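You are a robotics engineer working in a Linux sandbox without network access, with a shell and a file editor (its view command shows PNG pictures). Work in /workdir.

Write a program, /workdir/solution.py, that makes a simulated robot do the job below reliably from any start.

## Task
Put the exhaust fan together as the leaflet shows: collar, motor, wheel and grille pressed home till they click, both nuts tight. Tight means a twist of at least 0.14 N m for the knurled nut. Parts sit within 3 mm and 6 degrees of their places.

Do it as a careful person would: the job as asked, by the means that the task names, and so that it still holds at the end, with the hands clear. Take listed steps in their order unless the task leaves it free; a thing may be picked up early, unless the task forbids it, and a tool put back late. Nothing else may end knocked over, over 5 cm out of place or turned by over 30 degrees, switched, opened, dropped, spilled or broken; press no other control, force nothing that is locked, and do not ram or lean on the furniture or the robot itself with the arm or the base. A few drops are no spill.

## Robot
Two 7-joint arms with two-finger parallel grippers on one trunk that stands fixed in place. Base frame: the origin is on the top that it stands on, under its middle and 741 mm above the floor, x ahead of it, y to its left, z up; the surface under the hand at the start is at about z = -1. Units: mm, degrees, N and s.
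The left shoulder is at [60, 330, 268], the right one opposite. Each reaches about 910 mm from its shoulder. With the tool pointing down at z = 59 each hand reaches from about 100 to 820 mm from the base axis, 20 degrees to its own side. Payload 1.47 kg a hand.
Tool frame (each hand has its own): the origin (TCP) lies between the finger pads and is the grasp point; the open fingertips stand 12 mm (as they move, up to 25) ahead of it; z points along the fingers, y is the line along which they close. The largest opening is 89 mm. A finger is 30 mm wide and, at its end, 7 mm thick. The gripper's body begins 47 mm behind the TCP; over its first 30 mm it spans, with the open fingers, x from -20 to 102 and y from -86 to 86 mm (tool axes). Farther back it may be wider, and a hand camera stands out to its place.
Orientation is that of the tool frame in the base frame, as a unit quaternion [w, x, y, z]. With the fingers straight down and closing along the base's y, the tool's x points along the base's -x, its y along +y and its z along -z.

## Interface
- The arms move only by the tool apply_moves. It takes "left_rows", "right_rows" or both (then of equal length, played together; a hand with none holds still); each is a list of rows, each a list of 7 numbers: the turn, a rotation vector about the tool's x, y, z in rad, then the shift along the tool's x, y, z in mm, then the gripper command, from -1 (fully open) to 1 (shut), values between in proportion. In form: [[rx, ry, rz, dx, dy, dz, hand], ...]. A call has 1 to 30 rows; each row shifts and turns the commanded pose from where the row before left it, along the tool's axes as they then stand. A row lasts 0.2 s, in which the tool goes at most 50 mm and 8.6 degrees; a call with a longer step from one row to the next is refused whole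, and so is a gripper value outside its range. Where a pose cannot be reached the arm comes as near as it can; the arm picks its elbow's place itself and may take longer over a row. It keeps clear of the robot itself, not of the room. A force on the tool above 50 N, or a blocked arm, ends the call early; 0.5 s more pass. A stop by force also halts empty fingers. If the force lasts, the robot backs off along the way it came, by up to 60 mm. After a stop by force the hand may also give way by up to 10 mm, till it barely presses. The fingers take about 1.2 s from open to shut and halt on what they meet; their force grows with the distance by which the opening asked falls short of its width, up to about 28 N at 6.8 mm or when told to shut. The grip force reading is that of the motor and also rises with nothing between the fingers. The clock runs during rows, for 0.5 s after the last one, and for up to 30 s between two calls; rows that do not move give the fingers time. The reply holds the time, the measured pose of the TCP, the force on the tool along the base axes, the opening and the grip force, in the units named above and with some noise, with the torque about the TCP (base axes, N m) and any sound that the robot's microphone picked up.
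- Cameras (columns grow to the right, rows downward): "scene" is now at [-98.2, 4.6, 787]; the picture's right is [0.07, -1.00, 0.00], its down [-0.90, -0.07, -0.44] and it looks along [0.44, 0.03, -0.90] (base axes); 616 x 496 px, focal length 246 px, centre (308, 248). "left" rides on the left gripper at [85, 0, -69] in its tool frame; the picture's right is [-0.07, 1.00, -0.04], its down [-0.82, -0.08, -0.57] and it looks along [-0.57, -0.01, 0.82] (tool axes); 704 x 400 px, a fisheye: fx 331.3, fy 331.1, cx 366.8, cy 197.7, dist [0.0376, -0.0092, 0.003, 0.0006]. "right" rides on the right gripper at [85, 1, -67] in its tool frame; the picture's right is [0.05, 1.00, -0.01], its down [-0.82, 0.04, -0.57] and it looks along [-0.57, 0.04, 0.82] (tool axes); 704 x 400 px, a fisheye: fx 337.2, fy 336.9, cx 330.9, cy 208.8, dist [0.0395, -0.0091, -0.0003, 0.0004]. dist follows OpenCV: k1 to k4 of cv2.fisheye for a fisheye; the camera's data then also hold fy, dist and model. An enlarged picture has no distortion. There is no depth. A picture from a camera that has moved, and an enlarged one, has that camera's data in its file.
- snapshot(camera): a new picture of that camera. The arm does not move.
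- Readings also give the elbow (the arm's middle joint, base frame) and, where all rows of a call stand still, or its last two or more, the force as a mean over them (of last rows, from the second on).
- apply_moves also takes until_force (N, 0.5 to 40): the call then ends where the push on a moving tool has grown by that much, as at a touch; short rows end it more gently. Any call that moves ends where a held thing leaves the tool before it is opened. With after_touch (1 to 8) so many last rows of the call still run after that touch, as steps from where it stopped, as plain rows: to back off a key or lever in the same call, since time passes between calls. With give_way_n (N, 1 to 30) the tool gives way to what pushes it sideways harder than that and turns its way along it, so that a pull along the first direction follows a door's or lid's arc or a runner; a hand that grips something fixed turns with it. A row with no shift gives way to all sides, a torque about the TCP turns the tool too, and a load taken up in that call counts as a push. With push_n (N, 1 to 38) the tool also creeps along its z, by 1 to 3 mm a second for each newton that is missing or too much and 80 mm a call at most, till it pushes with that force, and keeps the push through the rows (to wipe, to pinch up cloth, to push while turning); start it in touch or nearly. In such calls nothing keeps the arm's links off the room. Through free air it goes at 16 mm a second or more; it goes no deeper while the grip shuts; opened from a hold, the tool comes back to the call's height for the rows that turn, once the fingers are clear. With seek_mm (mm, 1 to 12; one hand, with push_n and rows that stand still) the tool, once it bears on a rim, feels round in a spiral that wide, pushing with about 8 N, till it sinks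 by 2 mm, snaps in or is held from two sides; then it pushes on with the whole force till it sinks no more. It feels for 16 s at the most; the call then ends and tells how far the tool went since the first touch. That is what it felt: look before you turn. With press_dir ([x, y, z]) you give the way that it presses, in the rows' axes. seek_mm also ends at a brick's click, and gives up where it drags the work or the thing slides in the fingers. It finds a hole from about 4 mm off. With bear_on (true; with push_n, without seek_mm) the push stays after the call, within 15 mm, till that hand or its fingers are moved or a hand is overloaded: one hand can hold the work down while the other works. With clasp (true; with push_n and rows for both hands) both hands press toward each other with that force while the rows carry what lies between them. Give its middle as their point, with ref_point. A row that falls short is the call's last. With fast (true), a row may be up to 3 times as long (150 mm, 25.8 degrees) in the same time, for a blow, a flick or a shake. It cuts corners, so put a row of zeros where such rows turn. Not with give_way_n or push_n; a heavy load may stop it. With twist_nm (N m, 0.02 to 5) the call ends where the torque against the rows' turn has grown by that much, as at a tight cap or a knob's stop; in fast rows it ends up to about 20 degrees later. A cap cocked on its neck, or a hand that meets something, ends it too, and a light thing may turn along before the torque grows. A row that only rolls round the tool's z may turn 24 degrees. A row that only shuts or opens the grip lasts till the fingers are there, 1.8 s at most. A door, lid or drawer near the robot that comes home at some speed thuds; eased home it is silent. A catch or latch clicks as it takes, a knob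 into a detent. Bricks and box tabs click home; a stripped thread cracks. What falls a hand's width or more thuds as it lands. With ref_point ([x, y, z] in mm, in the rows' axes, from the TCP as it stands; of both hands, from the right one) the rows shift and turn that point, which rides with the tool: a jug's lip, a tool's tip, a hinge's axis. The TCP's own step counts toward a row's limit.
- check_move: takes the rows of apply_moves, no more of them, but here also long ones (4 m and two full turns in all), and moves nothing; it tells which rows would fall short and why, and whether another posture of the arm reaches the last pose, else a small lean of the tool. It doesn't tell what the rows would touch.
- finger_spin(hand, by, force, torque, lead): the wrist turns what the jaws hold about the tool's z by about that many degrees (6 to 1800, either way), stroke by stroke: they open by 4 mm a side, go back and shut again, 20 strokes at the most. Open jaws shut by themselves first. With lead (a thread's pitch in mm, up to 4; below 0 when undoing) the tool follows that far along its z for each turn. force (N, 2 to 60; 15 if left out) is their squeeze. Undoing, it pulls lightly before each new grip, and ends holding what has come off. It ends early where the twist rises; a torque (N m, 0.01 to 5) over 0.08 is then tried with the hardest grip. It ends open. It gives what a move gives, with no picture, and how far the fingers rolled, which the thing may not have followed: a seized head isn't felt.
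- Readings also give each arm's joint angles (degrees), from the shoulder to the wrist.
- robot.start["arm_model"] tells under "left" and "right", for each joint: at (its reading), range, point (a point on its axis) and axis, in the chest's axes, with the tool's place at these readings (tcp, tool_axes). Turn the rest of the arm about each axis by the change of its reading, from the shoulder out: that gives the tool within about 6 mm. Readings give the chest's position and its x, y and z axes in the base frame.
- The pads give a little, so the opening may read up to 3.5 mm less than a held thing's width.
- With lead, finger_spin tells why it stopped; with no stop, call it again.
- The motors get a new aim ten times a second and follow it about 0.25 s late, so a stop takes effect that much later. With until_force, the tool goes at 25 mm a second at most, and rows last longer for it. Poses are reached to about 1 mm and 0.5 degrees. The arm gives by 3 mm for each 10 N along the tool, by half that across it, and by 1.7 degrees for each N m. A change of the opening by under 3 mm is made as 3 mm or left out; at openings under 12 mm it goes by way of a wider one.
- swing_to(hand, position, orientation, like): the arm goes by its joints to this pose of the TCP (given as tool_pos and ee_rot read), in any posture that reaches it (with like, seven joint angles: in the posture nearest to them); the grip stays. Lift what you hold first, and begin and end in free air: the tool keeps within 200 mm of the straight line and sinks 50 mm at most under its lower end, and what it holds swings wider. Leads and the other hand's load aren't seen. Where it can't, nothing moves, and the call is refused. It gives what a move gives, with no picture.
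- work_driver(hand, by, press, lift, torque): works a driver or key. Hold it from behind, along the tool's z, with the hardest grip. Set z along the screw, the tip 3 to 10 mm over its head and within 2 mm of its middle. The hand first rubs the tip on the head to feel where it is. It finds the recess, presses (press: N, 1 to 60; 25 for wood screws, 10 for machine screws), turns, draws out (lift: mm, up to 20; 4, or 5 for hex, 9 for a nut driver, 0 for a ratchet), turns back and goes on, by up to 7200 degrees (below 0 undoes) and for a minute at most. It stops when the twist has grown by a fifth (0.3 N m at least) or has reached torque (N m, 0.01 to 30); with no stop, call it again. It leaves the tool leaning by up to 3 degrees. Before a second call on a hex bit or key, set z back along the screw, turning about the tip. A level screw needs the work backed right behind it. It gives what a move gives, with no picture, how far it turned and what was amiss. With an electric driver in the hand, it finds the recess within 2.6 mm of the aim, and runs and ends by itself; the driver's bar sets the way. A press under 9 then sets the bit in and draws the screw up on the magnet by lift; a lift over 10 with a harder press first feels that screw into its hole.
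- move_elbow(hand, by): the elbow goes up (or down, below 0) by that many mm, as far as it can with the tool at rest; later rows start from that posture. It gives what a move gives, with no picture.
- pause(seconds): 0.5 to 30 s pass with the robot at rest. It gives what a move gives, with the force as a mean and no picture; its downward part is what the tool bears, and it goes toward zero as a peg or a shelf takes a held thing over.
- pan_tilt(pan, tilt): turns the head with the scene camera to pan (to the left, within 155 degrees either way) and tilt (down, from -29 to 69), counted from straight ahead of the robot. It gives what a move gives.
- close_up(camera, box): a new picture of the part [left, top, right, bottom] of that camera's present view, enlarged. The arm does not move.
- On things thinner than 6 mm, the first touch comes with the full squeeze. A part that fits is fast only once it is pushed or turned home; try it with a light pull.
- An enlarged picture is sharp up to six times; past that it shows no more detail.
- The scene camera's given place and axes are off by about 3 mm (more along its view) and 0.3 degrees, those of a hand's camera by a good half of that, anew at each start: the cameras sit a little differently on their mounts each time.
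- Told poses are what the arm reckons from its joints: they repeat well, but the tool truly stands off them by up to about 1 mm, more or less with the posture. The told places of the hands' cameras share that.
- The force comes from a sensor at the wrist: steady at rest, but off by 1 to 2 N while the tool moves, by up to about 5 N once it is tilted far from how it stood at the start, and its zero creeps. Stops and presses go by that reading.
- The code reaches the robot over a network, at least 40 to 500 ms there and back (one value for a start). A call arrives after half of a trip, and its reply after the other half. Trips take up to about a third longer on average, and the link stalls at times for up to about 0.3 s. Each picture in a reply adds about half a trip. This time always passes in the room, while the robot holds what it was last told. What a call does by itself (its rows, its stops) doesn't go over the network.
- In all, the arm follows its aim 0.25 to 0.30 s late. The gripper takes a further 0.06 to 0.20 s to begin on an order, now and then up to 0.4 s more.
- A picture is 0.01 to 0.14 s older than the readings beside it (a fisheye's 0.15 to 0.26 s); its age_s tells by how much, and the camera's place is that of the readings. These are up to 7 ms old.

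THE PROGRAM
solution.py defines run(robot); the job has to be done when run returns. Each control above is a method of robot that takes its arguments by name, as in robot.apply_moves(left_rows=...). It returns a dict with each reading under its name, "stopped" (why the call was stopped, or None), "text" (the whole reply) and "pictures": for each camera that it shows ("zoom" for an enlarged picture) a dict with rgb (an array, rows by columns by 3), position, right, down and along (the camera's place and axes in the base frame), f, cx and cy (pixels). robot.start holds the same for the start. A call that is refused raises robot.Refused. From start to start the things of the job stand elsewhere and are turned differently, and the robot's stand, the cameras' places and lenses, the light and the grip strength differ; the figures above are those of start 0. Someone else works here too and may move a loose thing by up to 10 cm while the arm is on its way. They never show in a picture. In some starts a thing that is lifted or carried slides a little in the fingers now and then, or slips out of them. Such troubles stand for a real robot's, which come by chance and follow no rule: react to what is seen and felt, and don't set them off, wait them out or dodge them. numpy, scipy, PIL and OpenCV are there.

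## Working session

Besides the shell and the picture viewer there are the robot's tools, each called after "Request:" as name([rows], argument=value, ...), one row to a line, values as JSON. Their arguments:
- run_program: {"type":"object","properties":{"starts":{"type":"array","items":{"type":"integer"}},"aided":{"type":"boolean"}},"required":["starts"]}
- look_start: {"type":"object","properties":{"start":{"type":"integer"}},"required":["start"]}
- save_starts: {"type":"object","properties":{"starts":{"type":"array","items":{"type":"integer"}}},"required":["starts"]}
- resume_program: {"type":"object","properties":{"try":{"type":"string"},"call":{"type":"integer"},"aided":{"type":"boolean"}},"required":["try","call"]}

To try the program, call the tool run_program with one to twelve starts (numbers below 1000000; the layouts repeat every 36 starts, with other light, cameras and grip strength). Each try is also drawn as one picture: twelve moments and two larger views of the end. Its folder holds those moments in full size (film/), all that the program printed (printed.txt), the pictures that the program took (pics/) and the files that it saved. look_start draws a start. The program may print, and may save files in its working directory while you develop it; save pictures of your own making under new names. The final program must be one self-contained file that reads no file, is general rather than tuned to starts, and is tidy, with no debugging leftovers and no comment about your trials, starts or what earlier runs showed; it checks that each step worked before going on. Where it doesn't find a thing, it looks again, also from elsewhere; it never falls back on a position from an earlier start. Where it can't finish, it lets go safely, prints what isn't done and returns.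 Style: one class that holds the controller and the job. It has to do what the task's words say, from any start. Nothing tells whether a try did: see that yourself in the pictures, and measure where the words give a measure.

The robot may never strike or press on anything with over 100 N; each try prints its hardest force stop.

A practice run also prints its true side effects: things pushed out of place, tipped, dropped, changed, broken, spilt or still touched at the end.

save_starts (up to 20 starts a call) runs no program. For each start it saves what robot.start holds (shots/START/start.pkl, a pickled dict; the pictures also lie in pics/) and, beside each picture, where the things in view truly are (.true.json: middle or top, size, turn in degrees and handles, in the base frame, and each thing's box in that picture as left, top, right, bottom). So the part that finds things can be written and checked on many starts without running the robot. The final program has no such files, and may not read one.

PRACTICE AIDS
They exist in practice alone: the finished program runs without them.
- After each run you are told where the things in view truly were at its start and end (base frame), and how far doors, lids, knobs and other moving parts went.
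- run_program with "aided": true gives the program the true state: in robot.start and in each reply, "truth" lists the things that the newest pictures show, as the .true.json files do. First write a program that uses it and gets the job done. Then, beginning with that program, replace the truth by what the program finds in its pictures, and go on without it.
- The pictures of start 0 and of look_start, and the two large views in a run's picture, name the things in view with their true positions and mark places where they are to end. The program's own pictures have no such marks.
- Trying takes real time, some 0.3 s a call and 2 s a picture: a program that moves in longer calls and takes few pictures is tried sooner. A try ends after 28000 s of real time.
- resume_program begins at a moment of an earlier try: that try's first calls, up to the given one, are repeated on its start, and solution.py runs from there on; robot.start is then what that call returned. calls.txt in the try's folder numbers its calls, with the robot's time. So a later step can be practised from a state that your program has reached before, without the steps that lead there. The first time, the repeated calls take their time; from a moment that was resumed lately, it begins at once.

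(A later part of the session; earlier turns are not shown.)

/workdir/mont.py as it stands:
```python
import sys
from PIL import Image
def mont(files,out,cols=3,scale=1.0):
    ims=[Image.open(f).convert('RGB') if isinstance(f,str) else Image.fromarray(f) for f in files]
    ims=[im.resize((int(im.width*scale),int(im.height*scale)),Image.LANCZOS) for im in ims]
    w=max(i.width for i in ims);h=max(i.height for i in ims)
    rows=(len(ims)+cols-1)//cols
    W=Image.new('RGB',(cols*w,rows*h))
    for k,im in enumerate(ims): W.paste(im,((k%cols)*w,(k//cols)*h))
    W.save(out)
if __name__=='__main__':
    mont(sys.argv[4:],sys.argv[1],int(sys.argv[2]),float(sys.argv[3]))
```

Request:
run_program(starts=[238,239,240,241,242,243,244,245,246,247,248,249])

```text
start 238: the program ran to its end; ended at 0 s after 0 calls; force stops 0; side effects: none; picture: runs/069_start238/film.png
truly, at the start (base frame, mm): fan housing middle [273.0, -133.0, 794.0], turned 16.0 degrees; damper flap middle [386.0, -363.0, 792.0], turned -49.0 degrees; duct collar middle [358.0, 79.0, 774.0], turned 124.0 degrees; fan motor middle [209.0, 219.0, 768.0], turned -20.0 degrees; blower wheel middle [304.0, 329.0, 763.0], turned 109.0 degrees; knurled nut middle [366.0, 176.0, 749.0], turned 17.0 degrees; knurled nut middle [213.0, -341.0, 749.0], turned -145.0 degrees; fan grille middle [537.0, 320.0, 768.0], turned 75.0 degrees
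truly, at the end (base frame, mm): fan housing middle [273.0, -133.0, 794.0], turned 16.0 degrees; damper flap middle [386.0, -363.0, 792.0], turned -49.0 degrees; duct collar middle [358.0, 79.0, 774.0], turned 124.0 degrees; fan motor middle [209.0, 219.0, 768.0], turned -20.0 degrees; blower wheel middle [304.0, 329.0, 763.0], turned 109.0 degrees; knurled nut middle [366.0, 176.0, 749.0], turned 17.0 degrees; knurled nut middle [213.0, -341.0, 749.0], turned -145.0 degrees; fan grille middle [537.0, 320.0, 768.0], turned 75.0 degrees
Stopped, as something lies between the head and the arms. Not done: collar, flap, motor, wheel, plate, nut 1, nut 2, grille.

start 239: the program ran to its end; ended at 1103 s after 469 calls; force stops 0; side effects: none; picture: runs/069_start239/film.png
truly, at the start (base frame, mm): fan housing middle [389.0, -84.0, 51.0], turned 32.0 degrees; damper flap middle [230.0, -403.0, 50.0], turned -117.0 degrees; inlet plate middle [483.0, -323.0, 9.0], turned 13.0 degrees; duct collar middle [438.0, -571.0, 32.0], turned -77.0 degrees; fan motor middle [216.0, 187.0, 26.0], turned 25.0 degrees; blower wheel middle [92.0, 125.0, 21.0], turned 166.0 degrees; knurled nut middle [125.0, -187.0, 6.0], turned -156.0 degrees; knurled nut middle [295.0, -297.0, 6.0], turned -28.0 degrees; fan grille middle [383.0, 209.0, 26.0], turned -75.0 degrees; slotted block middle [230.0, -404.0, 16.0], turned -117.0 degrees; leaflet middle [668.0, -66.0, 130.0], turned -85.0 degrees
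truly, at the end (base frame, mm): fan housing middle [389.0, -83.0, 51.0], turned 31.0 degrees; damper flap middle [486.0, -25.0, 57.0], turned 31.0 degrees; inlet plate middle [385.0, -87.0, 104.0], turned -149.0 degrees; duct collar middle [496.0, -19.0, 51.0], turned 31.0 degrees; fan motor middle [385.0, -86.0, 30.0], turned -33.0 degrees; blower wheel middle [385.0, -86.0, 59.0], turned -178.0 degrees; knurled nut middle [453.0, -45.0, 103.0], turned 109.0 degrees; knurled nut middle [317.0, -126.0, 103.0], turned 22.0 degrees; fan grille middle [385.0, -86.0, 115.0], turned -149.0 degrees
The fan is assembled.

start 240: the program ran to its end; ended at 885 s after 385 calls; force stops 0; side effects: none; picture: runs/069_start240/film.png
truly, at the start (base frame, mm): fan housing middle [211.0, -56.0, 51.0], turned -78.0 degrees; damper flap middle [369.0, -441.0, 50.0], turned -111.0 degrees; inlet plate middle [538.0, -408.0, 9.0], turned 9.0 degrees; duct collar middle [69.0, 150.0, 32.0], turned -55.0 degrees; fan motor middle [390.0, -70.0, 26.0], turned -58.0 degrees; blower wheel middle [435.0, -198.0, 21.0], turned 93.0 degrees; knurled nut middle [225.0, -288.0, 6.0], turned 25.0 degrees; knurled nut middle [467.0, -104.0, 6.0], turned -122.0 degrees; fan grille middle [356.0, 289.0, 26.0], turned 81.0 degrees; slotted block middle [369.0, -443.0, 16.0], turned -111.0 degrees; leaflet middle [688.0, -17.0, 130.0], turned -84.0 degrees
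truly, at the end (base frame, mm): fan housing middle [212.0, -55.0, 51.0], turned -79.0 degrees; damper flap middle [234.0, -166.0, 57.0], turned -78.0 degrees; inlet plate middle [211.0, -51.0, 104.0], turned 102.0 degrees; duct collar middle [237.0, -178.0, 51.0], turned -78.0 degrees; fan motor middle [211.0, -51.0, 30.0], turned -138.0 degrees; blower wheel middle [211.0, -51.0, 59.0], turned 149.0 degrees; knurled nut middle [226.0, -129.0, 103.0], turned -28.0 degrees; knurled nut middle [195.0, 26.0, 103.0], turned -93.0 degrees; fan grille middle [211.0, -51.0, 115.0], turned 12.0 degrees
The fan is assembled.

start 241: the program ran to its end; ended at 933 s after 429 calls; force stops 0; side effects: none; picture: runs/069_start241/film.png
truly, at the start (base frame, mm): fan housing middle [281.0, -48.0, 47.0], turned -87.0 degrees; damper flap middle [271.0, -465.0, 45.0], turned -96.0 degrees; inlet plate middle [479.0, -426.0, 5.0], turned -18.0 degrees; duct collar middle [393.0, -235.0, 27.0], turned 51.0 degrees; fan motor middle [94.0, -148.0, 21.0], turned 147.0 degrees; blower wheel middle [197.0, 214.0, 16.0], turned 2.0 degrees; knurled nut middle [477.0, -127.0, 2.0], turned 73.0 degrees; knurled nut middle [147.0, -279.0, 2.0], turned 58.0 degrees; fan grille middle [378.0, 254.0, 21.0], turned -98.0 degrees; leaflet middle [659.0, -53.0, 126.0], turned -87.0 degrees; slotted block middle [271.0, -466.0, 11.0], turned -96.0 degrees
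truly, at the end (base frame, mm): fan housing middle [282.0, -44.0, 47.0], turned -87.0 degrees; damper flap middle [288.0, -158.0, 52.0], turned -87.0 degrees; inlet plate middle [282.0, -39.0, 100.0], turned -87.0 degrees; duct collar middle [288.0, -170.0, 46.0], turned -87.0 degrees; fan motor middle [282.0, -40.0, 25.0], turned 91.0 degrees; blower wheel middle [282.0, -40.0, 54.0], turned 5.0 degrees; knurled nut middle [286.0, -119.0, 99.0], turned 51.0 degrees; knurled nut middle [278.0, 39.0, 99.0], turned 126.0 degrees; fan grille middle [282.0, -40.0, 110.0], turned -177.0 degrees
Trying again, as the left arm was stopped on its way.
Trying again, as the right arm was stopped on its way.
The fan is assembled.

start 242: the program ran to its end; ended at 853 s after 381 calls; force stops 0; side effects: none; picture: runs/069_start242/film.png
truly, at the start (base frame, mm): fan housing middle [412.0, -60.0, 52.0], turned -79.0 degrees; damper flap middle [185.0, -433.0, 51.0], turned -102.0 degrees; inlet plate middle [460.0, -367.0, 10.0], turned 80.0 degrees; duct collar middle [175.0, 189.0, 33.0], turned 25.0 degrees; fan motor middle [235.0, 64.0, 27.0], turned 98.0 degrees; blower wheel middle [274.0, -305.0, 22.0], turned 87.0 degrees; knurled nut middle [-4.0, -176.0, 7.0], turned 173.0 degrees; knurled nut middle [246.0, -119.0, 7.0], turned 120.0 degrees; fan grille middle [399.0, 203.0, 27.0], turned -80.0 degrees; leaflet middle [670.0, -32.0, 131.0], turned -86.0 degrees; slotted block middle [185.0, -434.0, 17.0], turned -102.0 degrees
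truly, at the end (base frame, mm): fan housing middle [413.0, -59.0, 52.0], turned -79.0 degrees; damper flap middle [435.0, -170.0, 58.0], turned -79.0 degrees; inlet plate middle [413.0, -55.0, 105.0], turned 101.0 degrees; duct collar middle [437.0, -182.0, 52.0], turned -79.0 degrees; fan motor middle [412.0, -55.0, 31.0], turned 35.0 degrees; blower wheel middle [412.0, -55.0, 60.0], turned 98.0 degrees; knurled nut middle [427.0, -132.0, 104.0], turned -140.0 degrees; fan grille middle [412.0, -55.0, 116.0], turned -169.0 degrees
The fan is assembled.

start 243: the program ran to its end; ended at 1073 s after 509 calls; force stops 0; side effects: none; picture: runs/069_start243/film.png
truly, at the start (base frame, mm): fan housing middle [401.0, 145.0, 47.0], turned 14.0 degrees; damper flap middle [207.0, -312.0, 45.0], turned -86.0 degrees; inlet plate middle [466.0, -293.0, 5.0], turned 107.0 degrees; duct collar middle [118.0, -192.0, 27.0], turned 163.0 degrees; fan motor middle [106.0, 175.0, 21.0], turned -129.0 degrees; blower wheel middle [249.0, 482.0, 16.0], turned -135.0 degrees; knurled nut middle [264.0, -164.0, 2.0], turned -129.0 degrees; knurled nut middle [206.0, 71.0, 2.0], turned -33.0 degrees; fan grille middle [510.0, 458.0, 21.0], turned -4.0 degrees; leaflet middle [693.0, 70.0, 126.0], turned -90.0 degrees; slotted block middle [207.0, -313.0, 11.0], turned -86.0 degrees
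truly, at the end (base frame, mm): fan housing middle [402.0, 146.0, 47.0], turned 13.0 degrees; damper flap middle [512.0, 171.0, 52.0], turned -167.0 degrees; inlet plate middle [398.0, 145.0, 100.0], turned 13.0 degrees; duct collar middle [524.0, 173.0, 46.0], turned 13.0 degrees; blower wheel middle [397.0, 145.0, 54.0], turned 102.0 degrees; knurled nut middle [320.0, 128.0, 99.0], turned -79.0 degrees; knurled nut middle [474.0, 162.0, 99.0], turned -4.0 degrees; fan grille middle [397.0, 145.0, 110.0], turned -77.0 degrees
Trying again, as the collar slipped out of the fingers.
Trying again, as the plate was not between the fingers.
Trying again, as the plate slipped out of the fingers.
Trying again, as the plate slipped out of the fingers.
The fan is assembled.

start 244: the program ran to its end; ended at 966 s after 442 calls; force stops 0; side effects: none; picture: runs/069_start244/film.png
truly, at the start (base frame, mm): fan housing middle [308.0, 39.0, 52.0], turned -101.0 degrees; damper flap middle [179.0, -393.0, 50.0], turned -103.0 degrees; inlet plate middle [456.0, -399.0, 10.0], turned 13.0 degrees; duct collar middle [304.0, 404.0, 32.0], turned -48.0 degrees; fan motor middle [115.0, 114.0, 26.0], turned -60.0 degrees; blower wheel middle [493.0, -62.0, 21.0], turned 74.0 degrees; knurled nut middle [18.0, -100.0, 7.0], turned -149.0 degrees; knurled nut middle [236.0, -104.0, 7.0], turned 117.0 degrees; fan grille middle [550.0, 334.0, 26.0], turned -98.0 degrees; leaflet middle [672.0, -38.0, 131.0], turned -94.0 degrees
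truly, at the end (base frame, mm): fan housing middle [310.0, 41.0, 52.0], turned -101.0 degrees; damper flap middle [290.0, -70.0, 57.0], turned -101.0 degrees; inlet plate middle [310.0, 46.0, 105.0], turned 79.0 degrees; duct collar middle [287.0, -82.0, 51.0], turned -100.0 degrees; fan motor middle [311.0, 45.0, 30.0], turned -24.0 degrees; blower wheel middle [311.0, 45.0, 59.0], turned 109.0 degrees; knurled nut middle [325.0, 123.0, 104.0], turned -71.0 degrees; knurled nut middle [296.0, -32.0, 104.0], turned -173.0 degrees; fan grille middle [311.0, 45.0, 115.0], turned -101.0 degrees
Trying again, as the nut 1 was not between the fingers.
Trying again, as the flap is not in its guide.
Trying again, as the wheel slipped out of the fingers.
The fan is assembled.

start 245: the program ran to its end; ended at 1083 s after 422 calls; force stops 0; side effects: none; picture: runs/069_start245/film.png
truly, at the start (base frame, mm): fan housing middle [540.0, 9.0, 46.0], turned -85.0 degrees; damper flap middle [128.0, 112.0, 45.0], turned -155.0 degrees; inlet plate middle [287.0, -119.0, 4.0], turned 178.0 degrees; duct collar middle [447.0, 294.0, 27.0], turned -76.0 degrees; fan motor middle [581.0, 250.0, 21.0], turned 76.0 degrees; blower wheel middle [813.0, 274.0, 16.0], turned 124.0 degrees; knurled nut middle [258.0, 84.0, 1.0], turned 27.0 degrees; knurled nut middle [372.0, 235.0, 1.0], turned -122.0 degrees; fan grille middle [811.0, -23.0, 21.0], turned 93.0 degrees; leaflet middle [574.0, -325.0, 125.0], turned -177.0 degrees; slotted block middle [127.0, 112.0, 11.0], turned -155.0 degrees
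truly, at the end (base frame, mm): fan housing middle [541.0, 9.0, 46.0], turned -85.0 degrees; damper flap middle [551.0, -104.0, 52.0], turned -85.0 degrees; inlet plate middle [540.0, 13.0, 99.0], turned -85.0 degrees; duct collar middle [551.0, -116.0, 46.0], turned -85.0 degrees; fan motor middle [540.0, 13.0, 25.0], turned 53.0 degrees; blower wheel middle [540.0, 13.0, 54.0], turned 68.0 degrees; knurled nut middle [547.0, -66.0, 98.0], turned -38.0 degrees; knurled nut middle [534.0, 92.0, 98.0], turned -128.0 degrees; fan grille middle [540.0, 13.0, 110.0], turned 94.0 degrees
Trying again, as the collar slipped out of the fingers.
Trying again, as the motor slipped out of the fingers.
The fan is assembled.

start 246: the program ran to its end; ended at 1009 s after 422 calls; force stops 0; side effects: none; picture: runs/069_start246/film.png
truly, at the start (base frame, mm): fan housing middle [389.0, 53.0, 49.0], turned -118.0 degrees; damper flap middle [229.0, -201.0, 48.0], turned -51.0 degrees; inlet plate middle [477.0, -253.0, 7.0], turned 152.0 degrees; duct collar middle [323.0, 512.0, 30.0], turned -146.0 degrees; fan motor middle [283.0, 316.0, 24.0], turned -87.0 degrees; blower wheel middle [47.0, -161.0, 19.0], turned 14.0 degrees; knurled nut middle [123.0, -63.0, 4.0], turned -26.0 degrees; knurled nut middle [200.0, 87.0, 4.0], turned 131.0 degrees; fan grille middle [463.0, 330.0, 24.0], turned 174.0 degrees; slotted block middle [230.0, -202.0, 14.0], turned -51.0 degrees; leaflet middle [695.0, 79.0, 128.0], turned -93.0 degrees
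truly, at the end (base frame, mm): fan housing middle [388.0, 52.0, 49.0], turned -118.0 degrees; damper flap middle [335.0, -48.0, 55.0], turned -118.0 degrees; inlet plate middle [390.0, 56.0, 102.0], turned 62.0 degrees; duct collar middle [329.0, -58.0, 49.0], turned -118.0 degrees; fan motor middle [390.0, 56.0, 28.0], turned -130.0 degrees; blower wheel middle [390.0, 56.0, 57.0], turned -74.0 degrees; knurled nut middle [353.0, -14.0, 101.0], turned -19.0 degrees; knurled nut middle [427.0, 126.0, 101.0], turned 29.0 degrees; fan grille middle [390.0, 56.0, 113.0], turned 152.0 degrees
The fan is assembled.

start 247: the program ran to its end; ended at 1023 s after 401 calls; force stops 0; side effects: none; picture: runs/069_start247/film.png
truly, at the start (base frame, mm): fan housing middle [540.0, -25.0, 49.0], turned -164.0 degrees; damper flap middle [183.0, 185.0, 48.0], turned -178.0 degrees; inlet plate middle [182.0, -97.0, 7.0], turned -110.0 degrees; duct collar middle [288.0, 88.0, 30.0], turned 102.0 degrees; fan motor middle [686.0, 201.0, 24.0], turned 131.0 degrees; blower wheel middle [819.0, 166.0, 19.0], turned -166.0 degrees; knurled nut middle [606.0, 228.0, 4.0], turned -136.0 degrees; knurled nut middle [262.0, 253.0, 4.0], turned 133.0 degrees; fan grille middle [911.0, -163.0, 24.0], turned -91.0 degrees; leaflet middle [533.0, -346.0, 128.0], turned 177.0 degrees; slotted block middle [181.0, 185.0, 14.0], turned -178.0 degrees
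truly, at the end (base frame, mm): fan housing middle [538.0, -24.0, 49.0], turned -164.0 degrees; damper flap middle [429.0, -55.0, 55.0], turned -164.0 degrees; inlet plate middle [543.0, -23.0, 102.0], turned -164.0 degrees; duct collar middle [418.0, -59.0, 49.0], turned -164.0 degrees; fan motor middle [542.0, -23.0, 28.0], turned -125.0 degrees; blower wheel middle [542.0, -23.0, 57.0], turned -165.0 degrees; knurled nut middle [618.0, -1.0, 101.0], turned -136.0 degrees; knurled nut middle [466.0, -45.0, 101.0], turned 98.0 degrees; fan grille middle [542.0, -23.0, 113.0], turned 16.0 degrees
Trying again, as the motor was not between the fingers.
The fan is assembled.

start 248: the program ran to its end; ended at 1044 s after 419 calls; force stops 0; side effects: none; picture: runs/069_start248/film.png
truly, at the start (base frame, mm): fan housing middle [369.0, 127.0, 45.0], turned -93.0 degrees; damper flap middle [190.0, -275.0, 43.0], turned -122.0 degrees; inlet plate middle [412.0, -167.0, 3.0], turned -94.0 degrees; duct collar middle [149.0, 500.0, 25.0], turned 147.0 degrees; fan motor middle [104.0, 202.0, 19.0], turned -132.0 degrees; blower wheel middle [187.0, -73.0, 14.0], turned 1.0 degrees; knurled nut middle [226.0, 374.0, 0.0], turned -30.0 degrees; knurled nut middle [207.0, 193.0, 0.0], turned -102.0 degrees; fan grille middle [453.0, 490.0, 19.0], turned -159.0 degrees; leaflet middle [649.0, 79.0, 124.0], turned -97.0 degrees
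truly, at the end (base frame, mm): fan housing middle [370.0, 125.0, 45.0], turned -94.0 degrees; damper flap middle [362.0, 12.0, 50.0], turned -93.0 degrees; inlet plate middle [371.0, 128.0, 98.0], turned -93.0 degrees; duct collar middle [362.0, 0.0, 44.0], turned -94.0 degrees; fan motor middle [370.0, 129.0, 23.0], turned -1.0 degrees; blower wheel middle [370.0, 129.0, 52.0], turned 42.0 degrees; knurled nut middle [375.0, 208.0, 97.0], turned -121.0 degrees; knurled nut middle [365.0, 50.0, 97.0], turned 85.0 degrees; fan grille middle [370.0, 129.0, 108.0], turned 176.0 degrees
Trying again, as the grille slipped out of the fingers.
The fan is assembled.

start 249: the program ran to its end; ended at 1852 s after 623 calls; force stops 0; side effects: none; picture: runs/069_start249/film.png
truly, at the start (base frame, mm): fan housing middle [278.0, 209.0, 44.0], turned -4.0 degrees; damper flap middle [281.0, -247.0, 43.0], turned -104.0 degrees; inlet plate middle [477.0, -228.0, 2.0], turned 118.0 degrees; duct collar middle [127.0, -39.0, 25.0], turned -85.0 degrees; fan motor middle [474.0, 172.0, 19.0], turned -55.0 degrees; blower wheel middle [100.0, 522.0, 14.0], turned 143.0 degrees; knurled nut middle [499.0, 102.0, -1.0], turned 137.0 degrees; knurled nut middle [26.0, 239.0, -1.0], turned 168.0 degrees; fan grille middle [405.0, 496.0, 19.0], turned -83.0 degrees; leaflet middle [657.0, 173.0, 123.0], turned -89.0 degrees; slotted block middle [280.0, -248.0, 9.0], turned -104.0 degrees
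truly, at the end (base frame, mm): fan housing middle [276.0, 167.0, 44.0], turned -4.0 degrees; damper flap middle [387.0, 161.0, 50.0], turned -4.0 degrees; inlet plate middle [272.0, 168.0, 97.0], turned 176.0 degrees; duct collar middle [401.0, 160.0, 44.0], turned -4.0 degrees; fan motor middle [272.0, 168.0, 23.0], turned -44.0 degrees; blower wheel middle [272.0, 168.0, 52.0], turned -27.0 degrees; knurled nut middle [350.0, 163.0, 96.0], turned -127.0 degrees; fan grille middle [272.0, 168.0, 108.0], turned 177.0 degrees
Trying again, as the collar slipped out of the fingers.
Trying again, as the collar slipped out of the fingers.
Trying again, as the collar is no longer where it was.
Trying again, as the collar slipped out of the fingers.
Trying again, as the wheel slipped out of the fingers.
The fan is assembled.
```

```bash
cd /workdir; python3 mont.py v/m.jpg 3 0.6 runs/069_start238/pics/000_{scene,left,right}.png; cmp solution.py v/solution_final4.py && cmp solution.py runs/069_start249/solution.py && echo "solution.py = tested final"; echo "slips per try:"; grep -c "slipped out" runs/069_*/printed.txt | grep -v ":0"; cat runs/069_*/printed.txt | grep "Trying" | grep -v slipped | sort | uniq -c; grep -v "^[0-9]* [0-9.]* s [a-z_]*$" runs/069_start241/calls.txt | head -8 | cut -c1-200
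```

```text
solution.py = tested final
slips per try:
runs/069_start243/printed.txt:3
runs/069_start244/printed.txt:1
runs/069_start245/printed.txt:2
runs/069_start248/printed.txt:1
runs/069_start249/printed.txt:4
      1 Trying again, as the collar is no longer where it was.
      1 Trying again, as the flap is not in its guide.
      1 Trying again, as the left arm was stopped on its way.
      1 Trying again, as the motor was not between the fingers.
      1 Trying again, as the nut 1 was not between the fingers.
      1 Trying again, as the plate was not between the fingers.
      1 Trying again, as the right arm was stopped on its way.
```

View /workdir/v/m.jpg

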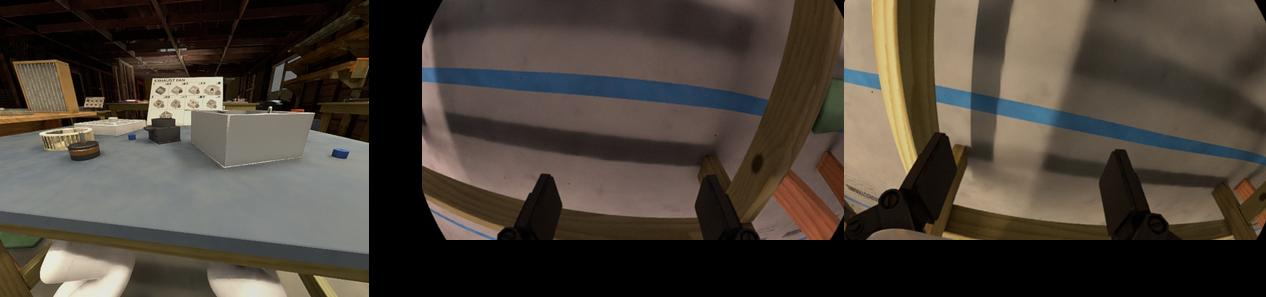

